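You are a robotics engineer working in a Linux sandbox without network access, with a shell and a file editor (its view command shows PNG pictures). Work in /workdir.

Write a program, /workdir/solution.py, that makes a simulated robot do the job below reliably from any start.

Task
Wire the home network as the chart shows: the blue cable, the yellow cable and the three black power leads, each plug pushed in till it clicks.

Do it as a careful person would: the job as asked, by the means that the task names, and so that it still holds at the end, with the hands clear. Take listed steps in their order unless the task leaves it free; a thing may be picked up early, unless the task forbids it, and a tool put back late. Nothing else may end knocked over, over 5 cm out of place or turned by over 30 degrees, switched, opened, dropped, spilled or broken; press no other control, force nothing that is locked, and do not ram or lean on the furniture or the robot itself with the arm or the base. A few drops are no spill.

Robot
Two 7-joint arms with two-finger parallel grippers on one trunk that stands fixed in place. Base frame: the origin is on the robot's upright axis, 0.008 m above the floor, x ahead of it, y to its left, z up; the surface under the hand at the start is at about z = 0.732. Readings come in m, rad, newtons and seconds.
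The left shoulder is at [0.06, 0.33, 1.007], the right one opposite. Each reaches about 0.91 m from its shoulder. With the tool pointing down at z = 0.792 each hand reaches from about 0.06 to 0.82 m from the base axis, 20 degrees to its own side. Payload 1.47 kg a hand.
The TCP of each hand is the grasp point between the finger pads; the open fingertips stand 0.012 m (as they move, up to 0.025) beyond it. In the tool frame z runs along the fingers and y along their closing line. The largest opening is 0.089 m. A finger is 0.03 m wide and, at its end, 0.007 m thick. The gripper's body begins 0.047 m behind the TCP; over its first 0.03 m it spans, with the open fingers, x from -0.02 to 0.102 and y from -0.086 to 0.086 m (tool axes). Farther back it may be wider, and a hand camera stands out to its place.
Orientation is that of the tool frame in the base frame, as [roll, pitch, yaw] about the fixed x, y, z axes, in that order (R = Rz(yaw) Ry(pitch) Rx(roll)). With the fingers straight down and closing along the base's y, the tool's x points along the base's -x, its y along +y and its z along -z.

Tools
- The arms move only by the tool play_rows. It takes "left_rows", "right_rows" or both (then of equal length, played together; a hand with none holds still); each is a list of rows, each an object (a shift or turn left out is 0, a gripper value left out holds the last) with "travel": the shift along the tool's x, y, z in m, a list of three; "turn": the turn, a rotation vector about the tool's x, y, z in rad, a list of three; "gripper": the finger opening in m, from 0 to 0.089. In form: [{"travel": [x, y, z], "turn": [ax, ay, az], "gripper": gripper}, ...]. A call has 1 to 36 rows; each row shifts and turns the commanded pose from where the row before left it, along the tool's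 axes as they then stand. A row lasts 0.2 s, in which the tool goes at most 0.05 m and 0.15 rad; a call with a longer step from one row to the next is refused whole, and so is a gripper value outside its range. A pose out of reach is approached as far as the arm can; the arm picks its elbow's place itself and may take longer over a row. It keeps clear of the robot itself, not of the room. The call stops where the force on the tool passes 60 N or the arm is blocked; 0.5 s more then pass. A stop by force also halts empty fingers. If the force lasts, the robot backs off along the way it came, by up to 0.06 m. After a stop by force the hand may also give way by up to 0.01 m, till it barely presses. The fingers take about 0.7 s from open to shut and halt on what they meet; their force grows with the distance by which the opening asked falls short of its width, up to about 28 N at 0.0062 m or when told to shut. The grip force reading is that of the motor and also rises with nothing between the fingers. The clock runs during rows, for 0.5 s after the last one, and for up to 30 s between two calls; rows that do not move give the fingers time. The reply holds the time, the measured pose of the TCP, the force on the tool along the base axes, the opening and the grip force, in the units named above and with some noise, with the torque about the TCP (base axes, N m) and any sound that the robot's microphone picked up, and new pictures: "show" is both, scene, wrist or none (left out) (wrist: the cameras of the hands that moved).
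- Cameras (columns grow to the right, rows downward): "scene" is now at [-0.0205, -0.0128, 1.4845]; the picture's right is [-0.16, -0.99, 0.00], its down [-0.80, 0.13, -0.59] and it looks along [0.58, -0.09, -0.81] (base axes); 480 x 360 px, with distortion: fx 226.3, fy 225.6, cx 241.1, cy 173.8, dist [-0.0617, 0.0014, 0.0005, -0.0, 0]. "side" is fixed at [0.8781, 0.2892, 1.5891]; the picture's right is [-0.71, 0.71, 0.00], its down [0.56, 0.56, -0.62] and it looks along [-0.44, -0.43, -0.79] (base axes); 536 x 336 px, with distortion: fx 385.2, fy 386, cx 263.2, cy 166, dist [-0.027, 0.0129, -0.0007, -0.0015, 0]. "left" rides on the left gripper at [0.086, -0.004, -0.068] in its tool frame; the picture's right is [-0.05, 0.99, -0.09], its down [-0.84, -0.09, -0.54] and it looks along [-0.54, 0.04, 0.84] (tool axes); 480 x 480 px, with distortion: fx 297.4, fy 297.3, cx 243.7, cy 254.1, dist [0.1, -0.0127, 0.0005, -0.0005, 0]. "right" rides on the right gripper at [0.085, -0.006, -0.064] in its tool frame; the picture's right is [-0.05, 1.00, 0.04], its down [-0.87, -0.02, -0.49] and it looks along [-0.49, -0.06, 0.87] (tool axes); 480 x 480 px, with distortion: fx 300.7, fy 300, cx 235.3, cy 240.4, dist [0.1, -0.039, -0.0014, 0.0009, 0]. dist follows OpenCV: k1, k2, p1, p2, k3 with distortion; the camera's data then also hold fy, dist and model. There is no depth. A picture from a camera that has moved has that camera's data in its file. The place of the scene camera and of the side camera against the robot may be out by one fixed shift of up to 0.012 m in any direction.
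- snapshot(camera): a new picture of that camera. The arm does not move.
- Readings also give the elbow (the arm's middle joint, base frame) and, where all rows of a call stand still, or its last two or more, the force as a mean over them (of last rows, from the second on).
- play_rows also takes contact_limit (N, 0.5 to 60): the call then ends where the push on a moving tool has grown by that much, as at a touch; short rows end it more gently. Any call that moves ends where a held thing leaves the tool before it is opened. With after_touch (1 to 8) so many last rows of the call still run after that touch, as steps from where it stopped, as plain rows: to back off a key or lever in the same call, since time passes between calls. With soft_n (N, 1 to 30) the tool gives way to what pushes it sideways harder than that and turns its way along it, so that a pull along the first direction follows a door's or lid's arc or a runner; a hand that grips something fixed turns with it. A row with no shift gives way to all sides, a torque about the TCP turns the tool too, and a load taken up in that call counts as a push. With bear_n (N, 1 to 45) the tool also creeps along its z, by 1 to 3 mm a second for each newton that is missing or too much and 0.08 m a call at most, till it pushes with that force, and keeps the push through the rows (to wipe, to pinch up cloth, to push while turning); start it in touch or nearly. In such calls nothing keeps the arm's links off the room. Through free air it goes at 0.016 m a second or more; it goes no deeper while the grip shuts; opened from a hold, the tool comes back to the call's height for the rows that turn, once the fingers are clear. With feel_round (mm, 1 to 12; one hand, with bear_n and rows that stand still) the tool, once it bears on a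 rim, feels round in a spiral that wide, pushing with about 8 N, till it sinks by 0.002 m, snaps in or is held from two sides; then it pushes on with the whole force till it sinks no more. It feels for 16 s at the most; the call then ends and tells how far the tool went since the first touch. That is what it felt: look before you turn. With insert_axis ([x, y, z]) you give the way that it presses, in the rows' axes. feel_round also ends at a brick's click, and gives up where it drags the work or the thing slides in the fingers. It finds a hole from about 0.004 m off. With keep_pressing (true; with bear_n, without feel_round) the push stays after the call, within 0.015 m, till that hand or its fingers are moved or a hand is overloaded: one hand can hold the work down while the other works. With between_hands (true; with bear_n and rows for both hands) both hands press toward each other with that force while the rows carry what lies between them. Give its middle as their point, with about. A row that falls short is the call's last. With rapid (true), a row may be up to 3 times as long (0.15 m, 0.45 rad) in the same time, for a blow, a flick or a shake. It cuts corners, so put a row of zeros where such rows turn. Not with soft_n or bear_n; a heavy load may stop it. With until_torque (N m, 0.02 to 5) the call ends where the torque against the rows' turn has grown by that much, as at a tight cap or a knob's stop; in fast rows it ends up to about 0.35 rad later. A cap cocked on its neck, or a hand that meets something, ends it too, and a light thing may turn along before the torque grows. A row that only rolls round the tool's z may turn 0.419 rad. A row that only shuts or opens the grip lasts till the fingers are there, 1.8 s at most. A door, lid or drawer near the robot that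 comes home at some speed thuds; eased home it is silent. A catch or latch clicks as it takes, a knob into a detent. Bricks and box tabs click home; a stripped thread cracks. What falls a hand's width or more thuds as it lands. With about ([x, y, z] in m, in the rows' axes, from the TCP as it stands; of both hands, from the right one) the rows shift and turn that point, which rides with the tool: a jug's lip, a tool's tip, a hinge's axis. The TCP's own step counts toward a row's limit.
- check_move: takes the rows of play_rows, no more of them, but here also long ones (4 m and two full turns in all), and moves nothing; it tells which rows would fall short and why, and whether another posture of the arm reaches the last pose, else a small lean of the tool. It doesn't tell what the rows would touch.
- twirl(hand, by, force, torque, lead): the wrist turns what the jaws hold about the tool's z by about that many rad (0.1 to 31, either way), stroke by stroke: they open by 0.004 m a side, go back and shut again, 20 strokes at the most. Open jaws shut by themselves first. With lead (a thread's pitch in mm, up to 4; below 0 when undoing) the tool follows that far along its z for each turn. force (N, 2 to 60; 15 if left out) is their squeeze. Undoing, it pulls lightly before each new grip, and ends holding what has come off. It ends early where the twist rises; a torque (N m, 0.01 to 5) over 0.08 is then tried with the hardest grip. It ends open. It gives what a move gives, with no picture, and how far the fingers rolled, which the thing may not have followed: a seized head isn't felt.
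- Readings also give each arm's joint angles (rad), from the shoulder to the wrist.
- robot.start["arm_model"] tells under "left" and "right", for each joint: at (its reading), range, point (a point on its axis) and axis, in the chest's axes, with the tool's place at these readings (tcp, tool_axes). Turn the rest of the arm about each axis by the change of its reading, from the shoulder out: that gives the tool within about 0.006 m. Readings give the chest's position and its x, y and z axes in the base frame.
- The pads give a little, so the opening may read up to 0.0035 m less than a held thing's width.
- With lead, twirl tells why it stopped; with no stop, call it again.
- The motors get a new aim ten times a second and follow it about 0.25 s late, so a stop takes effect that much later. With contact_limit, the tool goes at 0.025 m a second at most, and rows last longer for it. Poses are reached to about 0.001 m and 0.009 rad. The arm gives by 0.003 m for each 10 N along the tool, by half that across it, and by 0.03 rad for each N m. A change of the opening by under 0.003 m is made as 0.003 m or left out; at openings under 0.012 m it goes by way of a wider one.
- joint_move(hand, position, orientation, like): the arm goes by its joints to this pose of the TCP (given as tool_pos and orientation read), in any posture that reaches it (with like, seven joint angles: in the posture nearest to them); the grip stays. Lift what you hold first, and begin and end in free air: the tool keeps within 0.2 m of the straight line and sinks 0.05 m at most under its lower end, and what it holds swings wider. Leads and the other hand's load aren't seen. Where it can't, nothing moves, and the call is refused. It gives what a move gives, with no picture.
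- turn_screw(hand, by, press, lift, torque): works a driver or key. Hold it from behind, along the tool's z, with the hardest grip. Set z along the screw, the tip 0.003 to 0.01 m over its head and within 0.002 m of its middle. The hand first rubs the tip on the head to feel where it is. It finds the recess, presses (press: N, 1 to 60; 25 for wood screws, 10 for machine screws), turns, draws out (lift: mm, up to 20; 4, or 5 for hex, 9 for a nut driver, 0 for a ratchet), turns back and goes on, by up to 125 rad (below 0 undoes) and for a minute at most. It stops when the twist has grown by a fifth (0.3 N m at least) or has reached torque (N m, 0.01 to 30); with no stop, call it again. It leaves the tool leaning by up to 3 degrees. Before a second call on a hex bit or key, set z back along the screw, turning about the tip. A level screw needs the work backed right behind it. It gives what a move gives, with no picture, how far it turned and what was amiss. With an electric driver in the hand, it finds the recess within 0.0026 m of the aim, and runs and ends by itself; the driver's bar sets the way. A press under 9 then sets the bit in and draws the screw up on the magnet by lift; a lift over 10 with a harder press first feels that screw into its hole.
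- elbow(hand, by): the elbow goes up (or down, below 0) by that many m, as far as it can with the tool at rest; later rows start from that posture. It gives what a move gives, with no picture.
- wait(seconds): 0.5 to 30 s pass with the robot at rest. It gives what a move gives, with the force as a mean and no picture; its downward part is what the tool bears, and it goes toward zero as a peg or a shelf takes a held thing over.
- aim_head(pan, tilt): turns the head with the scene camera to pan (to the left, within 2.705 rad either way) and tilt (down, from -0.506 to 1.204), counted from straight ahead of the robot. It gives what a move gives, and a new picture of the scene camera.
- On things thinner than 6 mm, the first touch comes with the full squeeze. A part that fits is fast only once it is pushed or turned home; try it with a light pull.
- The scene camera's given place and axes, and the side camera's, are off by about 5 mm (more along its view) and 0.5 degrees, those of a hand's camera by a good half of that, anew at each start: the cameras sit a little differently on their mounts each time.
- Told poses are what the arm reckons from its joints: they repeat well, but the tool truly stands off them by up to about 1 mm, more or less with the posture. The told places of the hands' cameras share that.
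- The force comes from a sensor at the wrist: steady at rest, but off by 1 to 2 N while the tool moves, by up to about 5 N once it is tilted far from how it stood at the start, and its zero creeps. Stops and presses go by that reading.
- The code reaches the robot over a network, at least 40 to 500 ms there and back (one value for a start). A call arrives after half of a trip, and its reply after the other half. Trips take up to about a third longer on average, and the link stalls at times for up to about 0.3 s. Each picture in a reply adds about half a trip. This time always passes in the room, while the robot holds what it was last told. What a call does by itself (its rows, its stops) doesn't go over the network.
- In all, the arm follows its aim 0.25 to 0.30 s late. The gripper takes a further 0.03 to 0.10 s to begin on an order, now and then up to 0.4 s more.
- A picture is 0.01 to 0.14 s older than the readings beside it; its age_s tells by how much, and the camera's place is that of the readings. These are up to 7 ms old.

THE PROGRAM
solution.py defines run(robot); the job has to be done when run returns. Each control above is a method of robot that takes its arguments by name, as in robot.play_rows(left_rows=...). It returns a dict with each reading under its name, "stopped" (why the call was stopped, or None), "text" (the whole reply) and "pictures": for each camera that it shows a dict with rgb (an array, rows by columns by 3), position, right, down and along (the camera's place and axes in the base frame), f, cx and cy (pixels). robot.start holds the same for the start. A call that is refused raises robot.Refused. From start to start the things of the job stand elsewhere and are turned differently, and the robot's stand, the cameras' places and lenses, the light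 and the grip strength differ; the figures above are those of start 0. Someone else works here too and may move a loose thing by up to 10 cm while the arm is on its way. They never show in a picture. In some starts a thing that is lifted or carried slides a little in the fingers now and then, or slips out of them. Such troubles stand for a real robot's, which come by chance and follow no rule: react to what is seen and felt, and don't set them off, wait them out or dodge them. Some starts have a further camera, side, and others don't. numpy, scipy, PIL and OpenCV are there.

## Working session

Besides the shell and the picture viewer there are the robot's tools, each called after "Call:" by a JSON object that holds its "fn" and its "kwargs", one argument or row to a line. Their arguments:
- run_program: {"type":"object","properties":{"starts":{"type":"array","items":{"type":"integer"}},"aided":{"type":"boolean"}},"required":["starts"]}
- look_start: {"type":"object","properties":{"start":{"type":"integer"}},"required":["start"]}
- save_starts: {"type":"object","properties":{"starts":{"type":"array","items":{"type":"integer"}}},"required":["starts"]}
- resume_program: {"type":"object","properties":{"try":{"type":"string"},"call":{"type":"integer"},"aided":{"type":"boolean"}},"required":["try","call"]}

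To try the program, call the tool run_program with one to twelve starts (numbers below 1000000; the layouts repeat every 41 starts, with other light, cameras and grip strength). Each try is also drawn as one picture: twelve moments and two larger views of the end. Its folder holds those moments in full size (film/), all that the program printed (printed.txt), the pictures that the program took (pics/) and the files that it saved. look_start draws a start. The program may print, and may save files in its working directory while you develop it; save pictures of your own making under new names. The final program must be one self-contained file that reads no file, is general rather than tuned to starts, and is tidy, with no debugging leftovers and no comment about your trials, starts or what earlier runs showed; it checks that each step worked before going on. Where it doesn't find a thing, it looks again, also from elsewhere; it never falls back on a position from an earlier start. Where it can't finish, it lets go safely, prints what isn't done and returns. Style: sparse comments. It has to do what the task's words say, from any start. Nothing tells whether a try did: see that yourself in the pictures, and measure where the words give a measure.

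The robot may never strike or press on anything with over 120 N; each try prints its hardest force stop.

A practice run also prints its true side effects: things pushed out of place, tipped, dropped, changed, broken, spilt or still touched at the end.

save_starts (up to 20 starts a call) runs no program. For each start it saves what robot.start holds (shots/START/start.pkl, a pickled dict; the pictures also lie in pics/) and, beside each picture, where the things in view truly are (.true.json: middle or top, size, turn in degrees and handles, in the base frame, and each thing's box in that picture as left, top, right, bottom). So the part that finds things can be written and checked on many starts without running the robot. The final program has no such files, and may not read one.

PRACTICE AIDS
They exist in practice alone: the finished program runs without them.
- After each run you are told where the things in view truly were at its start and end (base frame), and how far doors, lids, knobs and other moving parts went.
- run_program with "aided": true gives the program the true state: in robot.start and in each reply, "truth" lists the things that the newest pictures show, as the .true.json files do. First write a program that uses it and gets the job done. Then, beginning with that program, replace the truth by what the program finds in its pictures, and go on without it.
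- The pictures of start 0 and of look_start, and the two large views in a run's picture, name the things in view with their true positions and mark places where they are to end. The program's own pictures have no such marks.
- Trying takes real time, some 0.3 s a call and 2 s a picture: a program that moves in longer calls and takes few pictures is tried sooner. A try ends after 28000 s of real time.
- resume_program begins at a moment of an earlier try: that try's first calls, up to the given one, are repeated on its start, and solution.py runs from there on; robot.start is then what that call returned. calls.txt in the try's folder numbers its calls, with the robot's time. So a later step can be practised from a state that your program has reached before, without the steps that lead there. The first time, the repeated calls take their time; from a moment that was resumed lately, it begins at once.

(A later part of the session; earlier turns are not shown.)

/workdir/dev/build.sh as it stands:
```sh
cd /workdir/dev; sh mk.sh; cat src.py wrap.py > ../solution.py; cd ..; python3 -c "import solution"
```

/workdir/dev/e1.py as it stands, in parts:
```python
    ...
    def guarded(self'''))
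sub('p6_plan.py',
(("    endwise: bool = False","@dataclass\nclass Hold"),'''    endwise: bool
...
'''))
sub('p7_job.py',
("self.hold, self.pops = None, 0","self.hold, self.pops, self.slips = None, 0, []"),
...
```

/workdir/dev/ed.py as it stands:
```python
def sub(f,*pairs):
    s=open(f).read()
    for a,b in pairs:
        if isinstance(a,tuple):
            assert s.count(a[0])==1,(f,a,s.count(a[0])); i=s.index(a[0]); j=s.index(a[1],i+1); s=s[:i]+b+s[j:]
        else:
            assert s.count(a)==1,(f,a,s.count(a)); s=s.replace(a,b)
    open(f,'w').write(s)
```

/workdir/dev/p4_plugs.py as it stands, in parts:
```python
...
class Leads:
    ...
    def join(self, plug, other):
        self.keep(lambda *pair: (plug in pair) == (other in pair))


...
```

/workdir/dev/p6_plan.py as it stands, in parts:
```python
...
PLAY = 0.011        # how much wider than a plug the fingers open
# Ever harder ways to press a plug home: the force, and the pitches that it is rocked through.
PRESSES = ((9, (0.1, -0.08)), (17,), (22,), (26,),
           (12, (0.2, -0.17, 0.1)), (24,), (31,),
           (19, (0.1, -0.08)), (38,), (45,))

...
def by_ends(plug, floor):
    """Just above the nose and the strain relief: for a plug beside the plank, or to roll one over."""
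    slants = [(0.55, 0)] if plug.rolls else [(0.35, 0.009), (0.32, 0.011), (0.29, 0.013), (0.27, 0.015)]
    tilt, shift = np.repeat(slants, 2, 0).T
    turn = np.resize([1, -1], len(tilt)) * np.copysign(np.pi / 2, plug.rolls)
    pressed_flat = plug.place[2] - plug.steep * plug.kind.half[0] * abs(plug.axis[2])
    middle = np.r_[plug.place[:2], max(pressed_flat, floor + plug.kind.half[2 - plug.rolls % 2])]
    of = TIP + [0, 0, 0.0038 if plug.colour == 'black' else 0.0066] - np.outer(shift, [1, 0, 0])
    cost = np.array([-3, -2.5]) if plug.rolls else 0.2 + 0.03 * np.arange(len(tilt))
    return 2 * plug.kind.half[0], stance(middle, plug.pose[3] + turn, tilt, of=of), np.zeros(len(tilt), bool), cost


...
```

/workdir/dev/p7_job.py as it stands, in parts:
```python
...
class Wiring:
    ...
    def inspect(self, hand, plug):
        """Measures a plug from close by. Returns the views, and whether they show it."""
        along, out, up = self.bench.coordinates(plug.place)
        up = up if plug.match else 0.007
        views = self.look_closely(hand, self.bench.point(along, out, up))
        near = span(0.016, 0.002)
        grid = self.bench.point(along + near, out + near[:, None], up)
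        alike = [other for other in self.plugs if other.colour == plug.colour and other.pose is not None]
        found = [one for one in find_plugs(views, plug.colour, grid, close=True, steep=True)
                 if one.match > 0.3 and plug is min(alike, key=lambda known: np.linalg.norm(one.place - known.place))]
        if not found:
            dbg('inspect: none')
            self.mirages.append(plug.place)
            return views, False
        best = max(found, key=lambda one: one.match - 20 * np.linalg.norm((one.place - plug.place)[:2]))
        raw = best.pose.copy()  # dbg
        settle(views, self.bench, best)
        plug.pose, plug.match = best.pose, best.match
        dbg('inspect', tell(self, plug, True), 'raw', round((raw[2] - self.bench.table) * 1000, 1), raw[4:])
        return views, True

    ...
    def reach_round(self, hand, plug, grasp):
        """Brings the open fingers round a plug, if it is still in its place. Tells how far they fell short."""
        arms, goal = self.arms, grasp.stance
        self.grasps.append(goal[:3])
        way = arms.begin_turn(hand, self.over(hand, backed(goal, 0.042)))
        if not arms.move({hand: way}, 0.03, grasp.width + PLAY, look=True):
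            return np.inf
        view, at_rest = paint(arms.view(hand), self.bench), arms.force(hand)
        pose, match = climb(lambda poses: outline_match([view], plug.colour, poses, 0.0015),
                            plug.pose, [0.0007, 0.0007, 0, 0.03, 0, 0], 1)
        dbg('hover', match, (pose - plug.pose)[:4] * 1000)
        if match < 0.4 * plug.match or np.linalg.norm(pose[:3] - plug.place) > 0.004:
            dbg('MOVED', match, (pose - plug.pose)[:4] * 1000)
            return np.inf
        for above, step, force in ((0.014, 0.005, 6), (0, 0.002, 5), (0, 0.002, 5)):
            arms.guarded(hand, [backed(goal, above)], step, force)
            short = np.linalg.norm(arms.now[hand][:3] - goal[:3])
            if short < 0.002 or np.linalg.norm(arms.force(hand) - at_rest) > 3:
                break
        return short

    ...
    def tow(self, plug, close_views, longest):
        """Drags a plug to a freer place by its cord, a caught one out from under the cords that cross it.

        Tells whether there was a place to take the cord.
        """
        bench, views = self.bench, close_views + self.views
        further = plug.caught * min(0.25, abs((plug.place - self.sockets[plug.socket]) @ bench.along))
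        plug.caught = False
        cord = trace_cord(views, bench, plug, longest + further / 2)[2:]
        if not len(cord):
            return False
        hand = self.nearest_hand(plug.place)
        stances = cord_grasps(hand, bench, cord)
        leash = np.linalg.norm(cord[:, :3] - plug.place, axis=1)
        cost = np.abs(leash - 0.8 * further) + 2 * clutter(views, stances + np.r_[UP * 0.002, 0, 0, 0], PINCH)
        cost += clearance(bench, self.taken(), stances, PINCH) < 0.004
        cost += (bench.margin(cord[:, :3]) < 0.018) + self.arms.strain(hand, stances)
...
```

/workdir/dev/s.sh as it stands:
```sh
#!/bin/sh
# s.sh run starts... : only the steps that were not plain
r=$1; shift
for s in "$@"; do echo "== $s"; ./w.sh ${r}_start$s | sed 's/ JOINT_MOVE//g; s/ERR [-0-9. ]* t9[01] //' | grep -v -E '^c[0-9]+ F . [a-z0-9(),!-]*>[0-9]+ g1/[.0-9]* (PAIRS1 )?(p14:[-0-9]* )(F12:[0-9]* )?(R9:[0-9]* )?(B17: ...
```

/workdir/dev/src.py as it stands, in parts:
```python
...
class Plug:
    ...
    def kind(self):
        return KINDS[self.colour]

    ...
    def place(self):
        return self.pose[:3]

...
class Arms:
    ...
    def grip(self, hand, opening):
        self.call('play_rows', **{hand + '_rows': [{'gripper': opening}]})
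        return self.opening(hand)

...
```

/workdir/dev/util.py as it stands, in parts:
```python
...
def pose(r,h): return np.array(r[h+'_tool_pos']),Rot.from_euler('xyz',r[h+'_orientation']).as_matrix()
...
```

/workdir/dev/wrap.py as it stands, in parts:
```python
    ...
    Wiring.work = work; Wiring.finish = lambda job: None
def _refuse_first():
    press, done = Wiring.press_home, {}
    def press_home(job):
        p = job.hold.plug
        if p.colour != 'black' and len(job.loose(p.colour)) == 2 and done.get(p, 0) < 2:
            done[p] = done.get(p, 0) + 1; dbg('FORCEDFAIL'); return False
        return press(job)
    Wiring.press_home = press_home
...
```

```bash
cd /workdir/dev; ls ../runs | sed 's/_.*//' | uniq -c | tail -15; cat > /tmp/st.py <<'E'
import glob,re,collections
rows=[]
for f in sorted(glob.glob('/workdir/runs/0[23]*/dbg.txt')):
    run=f.split('/')[3]
    if int(run[:3])<24: continue
    cur=None
    for l in open(f):
        m=re.match(r'\[c(\d+) t(\d+) r\d+\] (\S+) ?(.*)',l.strip())
        if not m: continue
        c,t,k,r=m.groups(); w=r.split()
        if k=='before': cur=[run,c,w[0][:2],[],False]; rows.append(cur)
        elif k=='push' and cur: cur[3].append((w[0],float(w[2])))
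        elif k=='SEATED' and cur: cur[4]=True
for col in 'lu','a':
    print(col, collections.Counter((r[3][-1][0],len(r[3]),r[4]) for r in rows if r[2][0] in col and r[3]).most_common())
for r in rows:
    if r[2][0] in 'lu' and len(r[3])>=5: print(r[0],r[1],r[2],' '.join('%s:%.1f'%p for p in r[3])[:150],r[4])
E
python3 /tmp/st.py; grep -n "KINDS\b" -A6 p4_plugs.py | head -20
```

```text
     12 022
     11 023
     12 024
     12 025
     12 026
     12 027
      6 029
      6 030
     11 031
     12 032
      1 034
      1 035
     12 036
      1 037
      1 038
lu [(('14', 1, True), 56), (('R9', 2, True), 55), (('F12', 2, True), 27), (('B22', 4, True), 26), (('B17', 3, True), 21), (('B22', 5, True), 19), (('R9', 3, True), 12), (('B26', 5, True), 7), (('B17', 4, True), 5), (('B26', 6, True), 5), (('B26', 5, False), 3), (('R12', 7, True), 2), (('B26', 6, False), 1), (('R12', 6, False), 1), (('R12', 8, False), 1)]
a [(('14', 1, True), 93), (('R9', 2, True), 73), (('B17', 3, True), 70), (('B22', 4, True), 57), (('B22', 5, True), 30), (('F12', 2, True), 10), (('B17', 4, True), 9), (('B26', 6, True), 8), (('B26', 5, True), 5), (('R12', 6, True), 1), (('F12', 2, False), 1), (('R9', 3, True), 1)]
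024_start57 338 l7 14:1.8 F12:6.8 R9:7.8 B17:8.0 B22:8.2 B26:12.5 True
024_start61 347 u9 14:-0.7 F12:4.6 R9:7.0 B17:7.1 B22:11.5 True
024_start70 254 l6 14:0.2 F12:6.5 R9:6.6 B17:7.2 B22:11.9 True
024_start70 452 u8 14:6.7 R9:7.5 B17:7.8 B22:8.7 B26:13.0 True
024_start73 290 l7 14:5.2 R9:7.1 B17:7.2 B22:7.9 B26:12.5 True
024_start73 427 u9 14:-1.5 F12:4.4 R9:6.4 B17:7.6 B22:11.3 True
025_start73 314 l7 14:1.2 F12:7.4 R9:7.8 B17:8.0 B22:8.7 B26:13.1 True
025_start73 399 u9 14:0.5 F12:6.4 R9:6.8 B17:7.6 B22:11.5 True
025_start85 248 l7 14:0.6 F12:4.9 R9:9.3 B17:9.4 B22:10.0 B26:10.8 R12:20.1 True
025_start98 483 u9 14:-1.0 F12:5.1 R9:6.1 B17:6.2 B22:6.9 B26:11.0 True
026_start60 193 l7 14:1.2 F12:6.2 R9:7.4 B17:7.9 B22:11.9 True
026_start68 268 u9 14:-0.4 F12:5.1 R9:5.8 B17:6.2 B22:10.6 True
026_start72 247 l7 14:-2.3 F12:4.4 R9:4.6 B17:5.3 B22:9.2 True
026_start72 379 u9 14:0.3 F12:6.0 R9:6.1 B17:6.8 B22:10.9 True
026_start72 409 u8 14:-0.2 F12:6.9 R9:7.1 B17:7.1 B22:11.5 True
026_start77 327 u9 14:-1.3 F12:5.3 R9:5.3 B17:5.8 B22:10.4 True
029_start334 286 l7 14:-1.8 F12:0.8 R9:4.8 B17:4.9 B22:5.1 B26:5.3 R12:11.2 True
029_start375 271 l7 14:-0.2 F12:5.8 R9:6.5 B17:7.2 B22:10.9 True
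029_start375 360 u9 14:0.0 F12:4.9 R9:5.0 B17:5.5 B22:10.0 True
029_start457 195 l6 14:-1.4 F12:5.9 R9:6.9 B17:7.4 B22:11.9 True
029_start457 266 l7 14:-0.7 F12:5.7 R9:5.8 B17:6.5 B22:10.7 True
029_start457 404 u8 14:0.7 F12:7.0 R9:7.0 B17:8.1 B22:12.3 True
029_start498 276 l6 14:-0.6 F12:5.3 R9:8.2 B17:8.5 B22:10.2 B26:18.3 False
029_start498 311 l6 14:4.1 R9:6.5 B17:6.8 B22:8.2 B26:18.1 True
029_start498 506 u8 14:4.2 R9:6.5 B17:6.8 B22:8.2 B26:13.9 R12:17.0 False
029_start498 539 u8 14:4.7 R9:7.0 B17:7.3 B22:8.0 B26:18.0 True
029_start539 270 l7 14:-3.2 F12:-2.0 F12:5.7 R9:9.2 B17:9.3 B22:13.2 B26:14.6 R12:24.2 False
029_start539 520 u9 14:4.1 R9:6.2 B17:6.4 B22:7.1 B26:11.1 True
030_start498 324 u9 14:3.9 R9:6.8 B17:7.3 B22:9.8 B26:16.8 False
030_start498 374 u9 14:4.6 R9:7.4 B17:7.7 B22:9.5 B26:17.4 False
030_start498 423 u9 14:3.8 R9:6.7 B17:7.1 B22:9.1 B26:17.3 False
030_start498 619 u8 14:3.5 F12:6.1 R9:8.5 B17:8.8 B22:9.9 B26:16.2 True
030_start539 320 l7 14:6.6 R9:8.8 B17:8.9 B22:9.7 B26:13.7 True
030_start621 272 l7 14:-0.6 F12:6.2 R9:6.5 B17:6.8 B22:11.3 True
030_start621 378 u8 14:-0.3 F12:5.7 R9:5.7 B17:5.8 B22:6.8 B26:10.9 True
036_start719 248 l6 14:5.3 R9:6.5 B17:6.6 B22:7.4 B26:11.9 True
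036_start719 431 u9 14:0.1 F12:7.0 R9:7.2 B17:7.2 B22:11.6 True
036_start732 279 l7 14:-1.6 F12:4.6 R9:4.8 B17:5.3 B22:9.6 True
036_start732 431 u8 14:0.3 F12:7.0 R9:7.8 B17:8.2 B22:12.0 True
24:KINDS = {'black': Kind((0.014, 0.006, 0.006), 0.009, 0.0033, 0.00175, 0.563),
25-         'yellow': Kind((0.0145, 0.0075, 0.0065), 0.012, 0.004, 0.0025, 0.444),
26-         'blue': Kind((0.0145, 0.0075, 0.0065), 0.012, 0.004, 0.0025, 0.604)}
27-
28-
29-@dataclass(eq=False)
30-class Plug:
--
46:        return KINDS[self.colour]
47-
48-    @property
49-    def place(self):
50-        return self.pose[:3]
51-
52-    @property
--
138:    half, rounding = np.array(KINDS[colour].half), 0.0015
139-    centre, axes = poses[:, :3], np.moveaxis(plug_axes(poses), 2, 0)
140-    steps, fills = [], []
141-    for view in views:
```

```bash
cd /workdir/dev; cat > /tmp/e.py <<'E'
from ed import sub
sub('p6_plan.py',
("""PRESSES = ((9, (0.1, -0.08)), (17,), (22,), (26,),
           (12, (0.2, -0.17, 0.1)), (24,), (31,),
""","""PRESSES = ((9, (0.1, -0.08)), (17,), (22,),
           (8, (0.2, -0.17, 0.1)), (23,), (26,), (31,),
"""),
("plug.place[2] - plug.steep * plug.kind.half[0]","plug.place[2] - plug.kind.half[0]"))
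sub('p7_job.py',
("np.linalg.norm(pose[:3] - plug.place) > 0.004:","np.linalg.norm(pose[:3] - plug.place) > 0.004 + 0.003 * grasp.endwise:"),
("""                self.mirages.append(plug.place)
            arms.grip(hand, grasp.width + PLAY)
""","""                self.mirages.append(plug.place)
            plug.rolls = 0
            arms.grip(hand, grasp.width + PLAY)
"""),
("        plug.caught = False\n","        plug.caught, plug.rolls = False, 0\n"))
sub('wrap.py',("    _refuse_first()\n    _run","    _run"))
E
PYTHONPATH=.:$PYTHONPATH python3 /tmp/e.py && sh build.sh && echo ok
```

```text
ok
```

Call:
{"fn": "run_program", "kwargs": {
  "starts": [498,539,719,85,334,1352,1393,1434,621,98,73,1570],
  "aided": true
}}

```text
start 498: the program ran to its end; ended at 1023 s after 408 calls; force stops 0; side effects: none; picture: runs/039_start498/film.png
truly, at the start (base frame, m): blue network cable middle [0.319, 0.081, 0.751]; blue network plug middle [0.297, 0.384, 0.755], turned 4.0 degrees; blue network plug middle [0.341, -0.221, 0.755], turned -176.0 degrees; yellow network cable middle [0.252, 0.094, 0.751]; yellow network plug middle [0.346, 0.278, 0.756], turned -41.0 degrees; yellow network plug middle [0.3, -0.093, 0.755], turned -139.0 degrees; black power lead middle [0.497, 0.084, 0.751]; black power plug middle [0.492, 0.366, 0.754], turned 1.0 degrees; black power plug middle [0.503, -0.197, 0.754], turned -179.0 degrees; black power lead middle [0.49, 0.029, 0.752]; black power plug middle [0.534, 0.305, 0.754], turned -10.0 degrees; black power plug middle [0.4, -0.227, 0.754], turned 140.0 degrees; black power lead middle [0.456, 0.022, 0.752]; black power plug middle [0.377, 0.287, 0.754], turned 26.0 degrees; black power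 plug middle [0.544, -0.236, 0.755], turned -158.0 degrees
truly, at the end (base frame, m): blue network cable middle [0.431, -0.065, 0.767]; blue network plug middle [0.549, 0.127, 0.793], turned -88.0 degrees; blue network plug middle [0.564, -0.25, 0.792], turned -88.0 degrees; yellow network cable middle [0.428, 0.25, 0.771]; yellow network plug middle [0.542, 0.306, 0.792], turned -88.0 degrees; yellow network plug middle [0.546, 0.215, 0.792], turned -88.0 degrees; black power lead middle [0.449, 0.169, 0.765]; black power plug middle [0.538, 0.366, 0.792], turned -88.0 degrees; black power plug middle [0.553, -0.013, 0.792], turned -88.0 degrees; black power lead middle [0.485, 0.031, 0.769]; black power plug middle [0.549, 0.081, 0.792], turned -88.0 degrees; black power plug middle [0.555, -0.061, 0.792], turned 92.0 degrees; black power lead middle [0.468, -0.079, 0.773]; black power plug middle [0.557, -0.109, 0.792], turned -88.0 degrees; black power plug middle [0.561, -0.204, 0.791], turned 0.0 degrees
real time 1488

start 539: the program ran to its end; ended at 1094 s after 435 calls; force stops 0; side effects: none; picture: runs/039_start539/film.png
truly, at the start (base frame, m): blue network cable middle [0.319, 0.082, 0.751]; blue network plug middle [0.297, 0.384, 0.755], turned 4.0 degrees; blue network plug middle [0.341, -0.221, 0.755], turned -176.0 degrees; yellow network cable middle [0.252, 0.094, 0.751]; yellow network plug middle [0.347, 0.278, 0.756], turned -42.0 degrees; yellow network plug middle [0.299, -0.094, 0.755], turned -139.0 degrees; black power lead middle [0.497, 0.085, 0.751]; black power plug middle [0.492, 0.366, 0.754], turned 1.0 degrees; black power plug middle [0.503, -0.196, 0.754], turned -179.0 degrees;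 black power lead middle [0.49, 0.029, 0.752]; black power plug middle [0.534, 0.306, 0.754], turned -10.0 degrees; black power plug middle [0.4, -0.227, 0.754], turned 140.0 degrees; black power lead middle [0.455, 0.022, 0.752]; black power plug middle [0.377, 0.289, 0.754], turned 27.0 degrees; black power plug middle [0.544, -0.236, 0.755], turned -157.0 degrees
truly, at the end (base frame, m): blue network cable middle [0.431, -0.065, 0.767]; blue network plug middle [0.549, 0.127, 0.792], turned -88.0 degrees; blue network plug middle [0.565, -0.249, 0.792], turned -88.0 degrees; yellow network cable middle [0.428, 0.249, 0.772]; yellow network plug middle [0.542, 0.306, 0.792], turned -88.0 degrees; yellow network plug middle [0.546, 0.215, 0.792], turned -88.0 degrees; black power lead middle [0.443, 0.166, 0.764]; black power plug middle [0.538, 0.366, 0.792], turned -88.0 degrees; black power plug middle [0.553, -0.013, 0.792], turned -87.0 degrees; black power lead middle [0.473, 0.048, 0.769]; black power plug middle [0.549, 0.081, 0.792], turned -88.0 degrees; black power plug middle [0.555, -0.061, 0.792], turned 140.0 degrees; black power lead middle [0.467, -0.076, 0.77]; black power plug middle [0.557, -0.109, 0.792], turned -88.0 degrees; black power plug middle [0.561, -0.204, 0.792], turned -16.0 degrees
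real time 1504

start 719: the program ran to its end; ended at 1157 s after 418 calls; force stops 0; side effects: none; picture: runs/039_start719/film.png
truly, at the start (base frame, m): blue network cable middle [0.417, -0.032, 0.751]; blue network plug middle [0.477, 0.265, 0.754], turned -11.0 degrees; blue network plug middle [0.358, -0.329, 0.754], turned 169.0 degrees; yellow network cable middle [0.389, 0.031, 0.751]; yellow network plug middle [0.412, 0.248, 0.754], turned -12.0 degrees; yellow network plug middle [0.323, -0.18, 0.754], turned 160.0 degrees; black power lead middle [0.416, -0.138, 0.75]; black power plug middle [0.469, 0.138, 0.754], turned -11.0 degrees; black power plug middle [0.364, -0.414, 0.754], turned 169.0 degrees; black power lead middle [0.544, -0.032, 0.751]; black power plug middle [0.606, 0.21, 0.754], turned 38.0 degrees; black power plug middle [0.455, -0.262, 0.754], turned -157.0 degrees; black power lead middle [0.539, -0.034, 0.75]; black power plug middle [0.581, 0.224, 0.754], turned -34.0 degrees; black power plug middle [0.538, -0.295, 0.754], turned 133.0 degrees
truly, at the end (base frame, m): blue network cable middle [0.462, -0.162, 0.768]; blue network plug middle [0.606, 0.012, 0.792], turned -96.0 degrees; blue network plug middle [0.567, -0.363, 0.792], turned -96.0 degrees; yellow network cable middle [0.529, 0.095, 0.781]; yellow network plug middle [0.624, 0.189, 0.792], turned -95.0 degrees; yellow network plug middle [0.615, 0.099, 0.792], turned -95.0 degrees; black power lead middle [0.444, -0.251, 0.767]; black power plug middle [0.58, -0.223, 0.792], turned -96.0 degrees; black power plug middle [0.57, -0.317, 0.793], turned -95.0 degrees; black power lead middle [0.505, 0.067, 0.761]; black power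 plug middle [0.629, 0.249, 0.791], turned -95.0 degrees; black power plug middle [0.589, -0.127, 0.792], turned -96.0 degrees; black power lead middle [0.503, -0.06, 0.766]; black power plug middle [0.599, -0.034, 0.792], turned -96.0 degrees; black power plug middle [0.585, -0.175, 0.792], turned -96.0 degrees
real time 1804

start 85: the program ran to its end; ended at 2445 s after 965 calls; force stops 0; side effects: none; picture: runs/039_start85/film.png
truly, at the start (base frame, m): blue network cable middle [0.311, -0.013, 0.754]; blue network plug middle [0.317, 0.287, 0.756], turned 3.0 degrees; blue network plug middle [0.263, -0.308, 0.756], turned 166.0 degrees; yellow network cable middle [0.3, -0.103, 0.755]; yellow network plug middle [0.252, 0.111, 0.756], turned 22.0 degrees; yellow network plug middle [0.329, -0.32, 0.756], turned -170.0 degrees; black power lead middle [0.386, -0.227, 0.752]; black power plug middle [0.374, 0.039, 0.755], turned -3.0 degrees; black power plug middle [0.428, -0.452, 0.755], turned -108.0 degrees; black power lead middle [0.462, -0.187, 0.752]; black power plug middle [0.399, 0.074, 0.755], turned 39.0 degrees; black power plug middle [0.49, -0.451, 0.755], turned -134.0 degrees; black power lead middle [0.491, -0.042, 0.752]; black power plug middle [0.519, 0.232, 0.755], turned 5.0 degrees; black power plug middle [0.524, -0.316, 0.755], turned -175.0 degrees
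truly, at the end (base frame, m): blue network cable middle [0.359, 0.069, 0.757]; blue network plug middle [0.475, 0.234, 0.757], turned 32.0 degrees; blue network plug middle [0.371, -0.164, 0.757], turned 70.0 degrees; yellow network cable middle [0.346, 0.085, 0.767]; yellow network plug middle [0.526, 0.169, 0.793], turned -89.0 degrees; yellow network plug middle [0.266, -0.078, 0.775], turned 176.0 degrees; black power lead middle [0.395, -0.131, 0.764]; black power plug middle [0.525, -0.056, 0.793], turned -90.0 degrees; black power plug middle [0.526, -0.198, 0.793], turned -89.0 degrees; black power lead middle [0.47, -0.279, 0.768]; black power plug middle [0.527, -0.246, 0.794], turned -90.0 degrees; black power plug middle [0.527, -0.341, 0.793], turned 90.0 degrees; black power lead middle [0.424, 0.033, 0.762]; black power plug middle [0.522, 0.229, 0.793], turned -89.0 degrees; black power plug middle [0.526, -0.15, 0.793], turned -90.0 degrees
Stopped: Stuck('dev time limit')
Not done: a yellow plug is not plugged in
Not done: a blue plug is not plugged in
Not done: a blue plug is not plugged in
real time 3244

start 334: the program ran to its end; ended at 933 s after 400 calls; force stops 0; side effects: none; picture: runs/039_start334/film.png
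truly, at the start (base frame, m): blue network cable middle [0.319, 0.081, 0.751]; blue network plug middle [0.297, 0.384, 0.755], turned 4.0 degrees; blue network plug middle [0.341, -0.221, 0.755], turned -176.0 degrees; yellow network cable middle [0.252, 0.095, 0.751]; yellow network plug middle [0.347, 0.278, 0.756], turned -42.0 degrees; yellow network plug middle [0.3, -0.092, 0.755], turned -139.0 degrees; black power lead middle [0.497, 0.084, 0.751]; black power plug middle [0.492, 0.366, 0.754], turned 1.0 degrees; black power plug middle [0.503, -0.197, 0.754], turned -179.0 degrees; black power lead middle [0.49, 0.029, 0.752]; black power plug middle [0.534, 0.305, 0.754], turned -10.0 degrees; black power plug middle [0.4, -0.226, 0.754], turned 140.0 degrees; black power lead middle [0.456, 0.022, 0.752]; black power plug middle [0.377, 0.286, 0.754], turned 25.0 degrees; black power plug middle [0.543, -0.236, 0.755], turned -158.0 degrees; wiring chart middle [0.807, 0.091, 0.883], turned -88.0 degrees
truly, at the end (base frame, m): blue network cable middle [0.431, -0.066, 0.767]; blue network plug middle [0.549, 0.127, 0.793], turned -88.0 degrees; blue network plug middle [0.565, -0.25, 0.792], turned -88.0 degrees; yellow network cable middle [0.428, 0.249, 0.772]; yellow network plug middle [0.542, 0.306, 0.792], turned -88.0 degrees; yellow network plug middle [0.546, 0.215, 0.793], turned -88.0 degrees; black power lead middle [0.445, 0.166, 0.764]; black power plug middle [0.536, 0.365, 0.792], turned -87.0 degrees; black power plug middle [0.553, -0.013, 0.792], turned -87.0 degrees; black power lead middle [0.484, 0.061, 0.767]; black power plug middle [0.549, 0.081, 0.792], turned -88.0 degrees; black power plug middle [0.554, -0.061,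 0.792], turned 177.0 degrees; black power lead middle [0.475, -0.08, 0.77]; black power plug middle [0.557, -0.109, 0.792], turned -88.0 degrees; black power plug middle [0.561, -0.204, 0.792], turned 92.0 degrees
real time 1349

start 1352: the program ran to its end; ended at 1148 s after 497 calls; force stops 0; side effects: none; picture: runs/039_start1352/film.png
truly, at the start (base frame, m): blue network cable middle [0.329, -0.107, 0.753]; blue network plug middle [0.272, 0.189, 0.755], turned 18.0 degrees; blue network plug middle [0.323, -0.406, 0.755], turned 166.0 degrees; yellow network cable middle [0.303, 0.092, 0.755]; yellow network plug middle [0.308, 0.278, 0.76], turned 39.0 degrees; yellow network plug middle [0.257, -0.122, 0.755], turned 170.0 degrees; black power lead middle [0.333, 0.017, 0.752]; black power plug middle [0.402, 0.289, 0.754], turned -12.0 degrees; black power plug middle [0.259, -0.252, 0.754], turned 153.0 degrees; black power lead middle [0.352, 0.096, 0.751]; black power plug middle [0.376, 0.373, 0.754], turned 2.0 degrees; black power plug middle [0.402, -0.173, 0.754], turned -156.0 degrees; black power lead middle [0.48, -0.028, 0.751]; black power plug middle [0.52, 0.243, 0.754], turned -11.0 degrees; black power plug middle [0.489, -0.277, 0.754], turned -137.0 degrees; wiring chart middle [0.798, -0.115, 0.89], turned -92.0 degrees
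truly, at the end (base frame, m): blue network cable middle [0.404, -0.129, 0.767]; blue network plug middle [0.546, 0.045, 0.792], turned -95.0 degrees; blue network plug middle [0.511, -0.33, 0.792], turned -96.0 degrees; yellow network cable middle [0.453, 0.194, 0.771]; yellow network plug middle [0.562, 0.223, 0.792], turned -95.0 degrees; yellow network plug middle [0.554, 0.133, 0.792], turned -95.0 degrees; black power lead middle [0.415, -0.048, 0.769]; black power plug middle [0.527, -0.142, 0.792], turned -95.0 degrees; black power lead middle [0.446, 0.109, 0.763]; black power plug middle [0.565, 0.283, 0.792], turned -94.0 degrees; black power plug middle [0.531, -0.094, 0.792], turned -95.0 degrees; black power lead middle [0.428, -0.163, 0.772]; black power plug middle [0.522, -0.189, 0.792], turned -96.0 degrees; black power plug middle [0.514, -0.284, 0.792], turned -16.0 degrees
real time 1687

start 1393: the program ran to its end; ended at 1039 s after 382 calls; force stops 0; side effects: none; picture: runs/039_start1393/film.png
truly, at the start (base frame, m): blue network cable middle [0.332, -0.104, 0.754]; blue network plug middle [0.276, 0.191, 0.755], turned 15.0 degrees; blue network plug middle [0.327, -0.403, 0.755], turned 171.0 degrees; yellow network cable middle [0.304, 0.094, 0.756]; yellow network plug middle [0.305, 0.276, 0.76], turned 44.0 degrees; yellow network plug middle [0.258, -0.119, 0.755], turned 170.0 degrees; black power lead middle [0.335, 0.017, 0.752]; black power plug middle [0.402, 0.289, 0.754], turned -12.0 degrees; black power plug middle [0.258, -0.249, 0.754], turned 147.0 degrees; black power lead middle [0.35, 0.096, 0.751]; black power plug middle [0.375, 0.372, 0.754], turned -1.0 degrees; black power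 plug middle [0.402, -0.172, 0.754], turned -160.0 degrees; black power lead middle [0.477, -0.029, 0.751]; black power plug middle [0.52, 0.23, 0.754], turned -28.0 degrees; black power plug middle [0.49, -0.264, 0.754], turned -125.0 degrees
truly, at the end (base frame, m): blue network cable middle [0.403, -0.143, 0.771]; blue network plug middle [0.546, 0.045, 0.792], turned 85.0 degrees; blue network plug middle [0.512, -0.33, 0.792], turned 85.0 degrees; yellow network cable middle [0.454, 0.196, 0.772]; yellow network plug middle [0.562, 0.223, 0.792], turned -95.0 degrees; yellow network plug middle [0.554, 0.133, 0.792], turned -95.0 degrees; black power lead middle [0.422, -0.164, 0.767]; black power plug middle [0.523, -0.19, 0.793], turned -95.0 degrees; black power plug middle [0.514, -0.284, 0.792], turned -95.0 degrees; black power lead middle [0.443, 0.113, 0.764]; black power plug middle [0.566, 0.283, 0.792], turned -95.0 degrees; black power lead middle [0.43, -0.07, 0.767]; black power plug middle [0.54, 0.0, 0.792], turned -96.0 degrees; black power plug middle [0.527, -0.142, 0.793], turned -95.0 degrees
real time 1577

start 1434: the program ran to its end; ended at 1893 s after 761 calls; force stops 1, the hardest at 76 N; side effects: net lead yellow b was dropped, not set down; picture: runs/039_start1434/film.png
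truly, at the start (base frame, m): blue network cable middle [0.33, -0.107, 0.753]; blue network plug middle [0.273, 0.189, 0.755], turned 18.0 degrees; blue network plug middle [0.323, -0.406, 0.755], turned 167.0 degrees; yellow network cable middle [0.303, 0.093, 0.755]; yellow network plug middle [0.309, 0.279, 0.76], turned 38.0 degrees; yellow network plug middle [0.257, -0.121, 0.755], turned 171.0 degrees; black power lead middle [0.333, 0.017, 0.752]; black power plug middle [0.402, 0.29, 0.754], turned -12.0 degrees; black power plug middle [0.259, -0.251, 0.754], turned 153.0 degrees; black power lead middle [0.352, 0.096, 0.751]; black power plug middle [0.375, 0.373, 0.754], turned 2.0 degrees; black power plug middle [0.402, -0.173, 0.754], turned -156.0 degrees; black power lead middle [0.48, -0.027, 0.751]; black power plug middle [0.52, 0.242, 0.754], turned -12.0 degrees; black power plug middle [0.49, -0.267, 0.754], turned -131.0 degrees; wiring chart middle [0.798, -0.115, 0.89], turned -92.0 degrees
truly, at the end (base frame, m): blue network cable middle [0.403, -0.131, 0.766]; blue network plug middle [0.546, 0.045, 0.792], turned -95.0 degrees; blue network plug middle [0.511, -0.33, 0.792], turned -96.0 degrees; yellow network cable middle [0.431, 0.191, 0.762]; yellow network plug middle [0.562, 0.223, 0.792], turned -94.0 degrees; yellow network plug middle [0.452, 0.049, 0.785], turned -155.0 degrees; black power lead middle [0.417, -0.171, 0.772]; black power plug middle [0.523, -0.19, 0.792], turned -96.0 degrees; black power plug middle [0.514, -0.284, 0.792], turned -95.0 degrees; black power lead middle [0.443, 0.101, 0.769]; black power plug middle [0.565, 0.282, 0.793], turned -92.0 degrees; black power plug middle [0.531, -0.093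, 0.793], turned -99.0 degrees; black power lead middle [0.45, 0.025, 0.768]; black power plug middle [0.539, 0.0, 0.793], turned -97.0 degrees; black power plug middle [0.526, -0.141, 0.793], turned -99.0 degrees
Stopped: Stuck('dev time limit')
Not done: a yellow plug is not plugged in
real time 3263

start 621: the program ran to its end; ended at 1177 s after 423 calls; force stops 0; side effects: none; picture: runs/039_start621/film.png
truly, at the start (base frame, m): blue network cable middle [0.319, 0.081, 0.751]; blue network plug middle [0.297, 0.384, 0.755], turned 4.0 degrees; blue network plug middle [0.341, -0.221, 0.755], turned -176.0 degrees; yellow network cable middle [0.252, 0.095, 0.751]; yellow network plug middle [0.346, 0.278, 0.756], turned -41.0 degrees; yellow network plug middle [0.3, -0.093, 0.755], turned -139.0 degrees; black power lead middle [0.497, 0.084, 0.751]; black power plug middle [0.492, 0.366, 0.754], turned 1.0 degrees; black power plug middle [0.503, -0.197, 0.754], turned -179.0 degrees; black power lead middle [0.49, 0.029, 0.752]; black power plug middle [0.534, 0.305, 0.754], turned -10.0 degrees; black power plug middle [0.4, -0.227, 0.754], turned 140.0 degrees; black power lead middle [0.456, 0.022, 0.752]; black power plug middle [0.377, 0.287, 0.754], turned 26.0 degrees; black power plug middle [0.543, -0.236, 0.755], turned -158.0 degrees
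truly, at the end (base frame, m): blue network cable middle [0.431, -0.066, 0.767]; blue network plug middle [0.549, 0.127, 0.793], turned -88.0 degrees; blue network plug middle [0.565, -0.25, 0.792], turned -88.0 degrees; yellow network cable middle [0.428, 0.25, 0.772]; yellow network plug middle [0.542, 0.306, 0.792], turned -88.0 degrees; yellow network plug middle [0.546, 0.215, 0.793], turned -88.0 degrees; black power lead middle [0.45, 0.164, 0.763]; black power plug middle [0.538, 0.366, 0.792], turned -88.0 degrees; black power plug middle [0.553, -0.013, 0.792], turned -87.0 degrees; black power lead middle [0.475, 0.062, 0.765]; black power plug middle [0.549, 0.081, 0.792], turned -88.0 degrees; black power plug middle [0.554, -0.061, 0.793], turned 17.0 degrees; black power lead middle [0.482, -0.086, 0.768]; black power plug middle [0.557, -0.109, 0.792], turned -89.0 degrees; black power plug middle [0.561, -0.204, 0.792], turned 92.0 degrees
real time 1735

start 98: the program ran to its end; ended at 1304 s after 524 calls; force stops 0; side effects: none; picture: runs/039_start98/film.png
truly, at the start (base frame, m): blue network cable middle [0.318, 0.105, 0.745]; blue network plug middle [0.338, 0.398, 0.747], turned -19.0 degrees; blue network plug middle [0.364, -0.185, 0.747], turned 158.0 degrees; yellow network cable middle [0.342, 0.116, 0.744]; yellow network plug middle [0.403, 0.325, 0.747], turned -32.0 degrees; yellow network plug middle [0.346, -0.104, 0.747], turned -175.0 degrees; black power lead middle [0.337, 0.038, 0.743]; black power plug middle [0.281, 0.314, 0.746], turned 9.0 degrees; black power plug middle [0.394, -0.237, 0.746], turned -168.0 degrees; black power lead middle [0.491, 0.017, 0.743]; black power plug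 middle [0.405, 0.282, 0.746], turned 25.0 degrees; black power plug middle [0.541, -0.254, 0.746], turned 178.0 degrees; black power lead middle [0.49, 0.058, 0.743]; black power plug middle [0.469, 0.299, 0.746], turned 46.0 degrees; black power plug middle [0.462, -0.201, 0.746], turned -172.0 degrees; wiring chart middle [0.82, 0.005, 0.877], turned -88.0 degrees
truly, at the end (base frame, m): blue network cable middle [0.422, -0.067, 0.758]; blue network plug middle [0.542, 0.118, 0.785], turned -90.0 degrees; blue network plug middle [0.547, -0.259, 0.784], turned -90.0 degrees; yellow network cable middle [0.453, 0.193, 0.774]; yellow network plug middle [0.54, 0.297, 0.784], turned -88.0 degrees; yellow network plug middle [0.541, 0.206, 0.784], turned -88.0 degrees; black power lead middle [0.442, 0.029, 0.764]; black power plug middle [0.541, 0.072, 0.784], turned -89.0 degrees; black power plug middle [0.543, -0.07, 0.784], turned -89.0 degrees; black power lead middle [0.468, -0.077, 0.764]; black power plug middle [0.543, -0.118, 0.784], turned -90.0 degrees; black power plug middle [0.544, -0.213, 0.784], turned 91.0 degrees; black power lead middle [0.46, 0.132, 0.757]; black power plug middle [0.538, 0.357, 0.784], turned -88.0 degrees; black power plug middle [0.542, -0.022, 0.784], turned -89.0 degrees
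real time 2072

start 73: the program ran to its end; ended at 1000 s after 400 calls; force stops 0; side effects: none; picture: runs/039_start73/film.png
truly, at the start (base frame, m): blue network cable middle [0.313, -0.006, 0.74]; blue network plug middle [0.407, 0.269, 0.744], turned -36.0 degrees; blue network plug middle [0.288, -0.305, 0.744], turned 178.0 degrees; yellow network cable middle [0.396, 0.06, 0.74]; yellow network plug middle [0.496, 0.259, 0.744], turned -29.0 degrees; yellow network plug middle [0.33, -0.15, 0.744], turned 168.0 degrees; black power lead middle [0.443, -0.154, 0.739]; black power plug middle [0.496, 0.116, 0.743], turned -13.0 degrees; black power plug middle [0.418, -0.431, 0.743], turned 164.0 degrees; black power lead middle [0.419, -0.082, 0.742]; black power plug middle [0.393, 0.181, 0.743], turned -2.0 degrees; black power plug middle [0.405, -0.333, 0.743], turned -124.0 degrees; black power lead middle [0.522, -0.11, 0.739]; black power plug middle [0.562, 0.164, 0.743], turned 7.0 degrees; black power plug middle [0.521, -0.387, 0.743], turned 179.0 degrees
truly, at the end (base frame, m): blue network cable middle [0.41, -0.203, 0.756]; blue network plug middle [0.552, -0.029, 0.781], turned -95.0 degrees; blue network plug middle [0.52, -0.404, 0.781], turned -95.0 degrees; yellow network cable middle [0.446, 0.107, 0.761]; yellow network plug middle [0.565, 0.15, 0.781], turned -95.0 degrees; yellow network plug middle [0.559, 0.059, 0.781], turned -95.0 degrees; black power lead middle [0.431, -0.234, 0.759]; black power plug middle [0.53, -0.264, 0.781], turned -96.0 degrees; black power plug middle [0.522, -0.359, 0.781], turned -156.0 degrees; black power lead middle [0.45, 0.014, 0.757]; black power plug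 middle [0.57, 0.209, 0.781], turned -131.0 degrees; black power plug middle [0.538, -0.168, 0.781], turned -95.0 degrees; black power lead middle [0.401, -0.124, 0.754]; black power plug middle [0.546, -0.075, 0.781], turned -95.0 degrees; black power plug middle [0.534, -0.216, 0.781], turned -95.0 degrees
real time 1550

start 1570: the program ran to its end; ended at 788 s after 332 calls; force stops 0; side effects: none; picture: runs/039_start1570/film.png
truly, at the start (base frame, m): blue network cable middle [0.288, -0.104, 0.75]; blue network plug middle [0.271, 0.195, 0.753], turned -16.0 degrees; blue network plug middle [0.387, -0.374, 0.753], turned -134.0 degrees; yellow network cable middle [0.386, -0.038, 0.75]; yellow network plug middle [0.35, 0.171, 0.753], turned 16.0 degrees; yellow network plug middle [0.316, -0.234, 0.753], turned 140.0 degrees; black power lead middle [0.44, -0.1, 0.75]; black power plug middle [0.409, 0.126, 0.753], turned -3.0 degrees; black power plug middle [0.433, -0.355, 0.753], turned -172.0 degrees; black power lead middle [0.461, 0.103, 0.749]; black power plug middle [0.361, 0.366, 0.753], turned 21.0 degrees; black power plug middle [0.579, -0.153, 0.753], turned -148.0 degrees; black power lead middle [0.507, 0.009, 0.749]; black power plug middle [0.42, 0.274, 0.753], turned 18.0 degrees; black power plug middle [0.586, -0.257, 0.753], turned -154.0 degrees
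truly, at the end (base frame, m): blue network cable middle [0.448, -0.132, 0.765]; blue network plug middle [0.551, 0.076, 0.79], turned -83.0 degrees; blue network plug middle [0.593, -0.298, 0.79], turned -84.0 degrees; yellow network cable middle [0.422, 0.192, 0.769]; yellow network plug middle [0.531, 0.254, 0.79], turned -84.0 degrees; yellow network plug middle [0.541, 0.164, 0.79], turned -83.0 degrees; black power lead middle [0.467, -0.156, 0.769]; black power plug middle [0.575, -0.158, 0.791], turned -84.0 degrees; black power plug middle [0.586, -0.253, 0.79], turned -83.0 degrees; black power lead middle [0.433, 0.112, 0.764]; black power plug middle [0.522, 0.314, 0.79], turned -83.0 degrees; black power plug middle [0.565, -0.063, 0.79], turned -84.0 degrees; black power lead middle [0.495, -0.054, 0.763]; black power plug middle [0.554, 0.031, 0.79], turned -84.0 degrees; black power plug middle [0.568, -0.111, 0.79], turned -83.0 degrees
real time 1122
```

```bash
cd /workdir/dev; ./s.sh 039 498 539 85 1434 1352 1393
```

```text
== 498
c125 F l a0(63,178,7,106)->8 g1/.048 short0.0073 spare-1.0000
c236 F l l6(-65,195,7,65)->1 g1/.000 p14:4 R9:7 B17:7 B22:9 R8:16 OK
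c339 F r u9(573,235,7,-88)->10 g1/.000 p14:4 R9:7 B17:7 B22:9 R8:16 OK
c366 F l u8(134,253,7,91)->4 g1/.000 p14:5 R9:7 B17:8 B22:9 R8:15 OK
== 539
c130 F l a0(62,179,7,109)->8 g1/.054 short0.0069 spare-1.0000
c271 F l l7(384,224,7,-88)->2 g0/.000 STOP:n row 1 (left hand): the held thing left  short0.0005 spare-0.0290
== 85
c231 F r l7(380,240,7,-90)->2 ERR -2.7 0.5 1.2 0 t87 g1/.085 p14:-6 F12:20 lay(405,130,-89 c0.00) haul
c264 F r l7(406,128,18,-90)!->2 ERR 0.3 2.4 -2.2 -47 t130 g0/.005 short0.0009 spare-0.0019 lay(360,220,-108 c0.00) SNAG SNAG
c291 S r u8(307,46,30,-82)!->4 ERR -2.1 -2.0 -7.4 43 t106 g0/.000 short0.0013 spare-0.0022 lay(300,260,-90 c0.00)
c314 F r l7(335,235,18,-131)!->2 ERR -1.3 3.5 -0.7 -42 t127 g0/.000 short0.0007 spare-0.0290
c333 F r l7(323,228,18,-135)!->2 ERR -1.2 4.3 -0.2 -41 t125 g0/.000 short0.0008 spare0.0030 lay(390,210,-108 c0.00) SNAG SHORT SHORT SNAG SHORT haul
c363 F r l7(382,205,40,-108)!->2 NONE
c423 F r a3(752,131,7,-150)!->9 g1/.000 p14:3 R9:4 B17:4 B22:4 R8:6 B23:9 OK haul pinch0.004 haul
c474 F r u9(269,218,7,78)!->10 g1/.081 short0.0010 spare-0.0019 lay(270,260,-108 c0.00)
c498 F r u9(271,259,7,-116)->10 g0/.000 short0.0003 spare-0.0009 END lay(360,170,-108 c0.00)
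c519 F r u9(364,170,7,-97)!->10 ERR 0.5 -2.2 -1.2 88 t88 g1/.000 short0.0012 spare-0.0019 lay(405,130,-96 c0.00)
c541 F r l7(334,240,30,-71)!->2 ERR 0.3 0.2 -3.4 21 t145 g0/.000 short0.0006 spare-0.0159 END lay(360,170,-73 c0.00)
c565 S l u8(146,65,7,-11)!->4 ERR 2.6 1.0 -2.2 -91 t83 g0/.000 short0.0004 spare-0.0009 END lay(-30,80,-11 c0.00)
c587 F r l7(370,251,15,-146)!->2 ERR -0.6 1.9 -1.4 -51 t121 g0/.000 short0.0008 spare-0.0022 lay(300,260,-108 c0.00)
c611 F r l7(298,255,7,-112)!->2 NONE
c621 F r l7(302,257,7,-109)!->2 NONE
c631 F r l7(299,256,7,-109)!->2 NONE
c641 F r u9(381,140,7,-90)!->10 ERR -0.7 -2.6 -1.2 88 t88 g0/.000 short0.0007 spare-0.0009 END lay(390,180,-88 c0.00)
c661 F r u9(388,184,7,-97)!->10 ERR -0.1 -2.8 -1.2 88 t88 g1/.001 short0.0005 spare-0.0022 lay(405,140,-97 c0.00)
c683 F r u9(405,139,7,-97)!->10 ERR -0.9 -2.4 -1.2 89 t88 g0/.000 short0.0005 spare-0.0009 END lay(390,180,-97 c0.00)
c703 F r u9(390,181,7,-105)!->10 ERR -0.3 -2.9 -1.2 89 t88 g1/.000 short0.0005 spare-0.0022 lay(405,140,-104 c0.00)
c725 F r u9(405,139,7,-101)!->10 ERR -0.7 -2.4 -2.2 90 t87 g0/.000 short0.0003 spare-0.0009 END lay(375,180,-102 c0.00)
c745 F r u9(376,174,7,-105)!->10 ERR -0.7 -2.7 -2.2 89 t87 g1/.000 short0.0013 spare-0.0022 lay(405,130,-106 c0.00)
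c767 F r l7(308,273,7,-131)!->2 NONE
c777 F r l7(309,272,7,-131)!->2 NONE
c787 F r l7(308,273,7,-131)!->2 NONE
c797 F r l7(308,272,7,-135)!->2 NONE
c807 F r l7(308,273,7,-131)!->2 NONE
c817 F r l7(308,273,7,-131)!->2 NONE
c827 F r u9(405,129,7,-101)!->10 ERR -0.4 -2.5 -2.2 90 t86 g0/.000 short0.0009 spare-0.0009 END lay(390,170,-102 c0.00)
c847 F r u9(389,169,7,-105)!->10 ERR -0.9 -3.0 -1.2 87 t88 g1/.000 short0.0007 spare-0.0019 lay(405,130,-107 c0.00)
c869 F r u9(406,129,7,-101)!->10 ERR -0.5 -2.4 -2.2 92 t85 g0/.000 short0.0006 spare-0.0009 END lay(390,170,-100 c0.00)
c889 F r u9(389,166,7,-105)!->10 ERR -0.9 -2.6 -1.2 89 t88 g1/.000 short0.0010 spare-0.0019 lay(405,130,-107 c0.01)
c911 F r u9(405,129,7,-101)!->10 ERR 1.1 -2.4 -2.2 89 t85 g0/.000 short0.0014 spare-0.0009 END lay(390,170,-103 c0.00)
== 1434
c138 F l l6(28,268,7,132)->1 g1/.000 p14:-1 F12:1 F12:2 F12:1 R9:2 B17:3 B22:3 R8:7 B23:10 B26:10 B31:12 OK
c178 F r l7(335,286,7,-114)->2 g1/.000 STOP:n row 4 (right hand): the held thing left LOST
c297 F r a1(566,273,7,-103)->9 g1/.000 p14:2 F12:4 R9:5 B17:5 B22:5 R8:5 B23:9 OK
c327 F l u8(97,187,7,125)!->4 ERR -2.2 -0.1 -3.1 -5 t98 g1/.035 tow0.1068/0.0246 pinch0.0065
c351 F l u8(128,173,7,91)->4 g1/.034 short0.0045 spare0.0002 lay(120,220,85 c0.00) <pop> UNSEATED
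c372 F r l7(256,131,7,-54)->2 g1/.029 short0.0005 spare0.0046 lay(210,80,-27 c0.00)
c392 F l l7(254,123,7,-51)->2 g0/.000 short0.0004 spare-0.0011 END lay(315,80,-25 c0.00)
c412 F r l7(311,73,7,-43)->2 g1/.033 short0.0006 spare0.0046 lay(255,80,-16 c0.01)
c431 F l l7(254,70,7,-9)!->2 ERR 0.7 0.6 -3.6 4 t97 g0/.032 short0.0004 spare-0.0290
c449 S l l7(261,89,7,-35)->2 g0/.012 short0.0012 spare0.0049 lay(330,80,-8 c0.03)
c495 F r l7(357,75,7,-58)->2 g0/.001 short0.0006 spare-0.0011 END lay(375,230,-64 c0.01) SNAG SNAG
c519 F r l7(372,111,7,-66)->2 g1/.085 SNAG STOP:n row 3 (right hand): the held thing left STOP:n row 1 (right hand): the held thing left SNAG STOP:n row 2 (right hand): the held thing left
c545 F r l7(369,107,7,-69)->2 g1/.085 tow0.193/0.0182 pinch0.004
c569 F r l7(201,95,7,-47)->2 g1/.031 short0.0014 spare-0.0019 lay(150,80,-24 c0.00) SNAG
c590 F l l7(172,85,7,-32)->2 g0/.102 short0.0012 spare-0.0290
c608 F r l7(176,71,7,-32)->2 g0/.010 short0.0009 spare0.0046 lay(120,80,-6 c0.01)
c627 F l l7(180,77,7,-32)->2 ERR 0.7 0.4 -3.1 3 t94 g0/.119 short0.0003 spare-0.0290
c645 F l l7(173,91,7,-32)->2 g0/.015 short0.0006 spare0.0049 lay(120,90,-9 c0.01)
c668 F l l7(178,67,7,-24)->2 g0/.000 MOVED shortinf spare-1.0000
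c683 F l l7(177,69,7,-24)->2 g1/.062 tow0.1033/0.1033 pinch0.0044
c707 F l l7(134,62,7,-13)->2 g1/.128 short0.0019 spare0.0042 lay(165,150,-21 c0.00) STOP:n row 4 (left hand): the force on the too <thud>
== 1352
c165 S l u8(60,99,7,80)->4 g0/.023 lay(0,220,79 c0.00) SNAG
c189 F l l6(29,258,7,140)->1 ERR -2.7 -1.1 -2.6 -6 t94 g1/.001 MOVED shortinf spare-1.0000
c204 F l l6(29,258,7,140)->1 ERR -2.6 -1.1 -2.1 -6 t94 g1/.016 short0.0010 spare0.0046 lay(0,170,103 c0.00)
c248 F l l6(0,221,7,110)->1 g1/.010 short0.0008 spare0.0050 lay(-30,190,101 c0.02)
c269 F l l6(-30,188,7,110)->1 g0/.005 short0.0014 spare-0.0009 END lay(-30,110,70 c0.02)
c430 F l u8(103,201,7,99)->4 g1/.138 tow0.0556/0.0613 pinch0.0044
== 1393
c138 F l l6(30,271,7,136)->1 UNREACHABLE UNREACHABLE g0/.016 lay(-15,240,103 c0.00)
c261 F r u9(701,173,7,-96)!->10 g1/.013 p14:4 R9:6 B17:6 B22:6 R8:8 B23:13 OK
c312 F l u8(104,170,7,87)!->4 g1/.127 tow0.2142/0.1151 pinch0.0042
```

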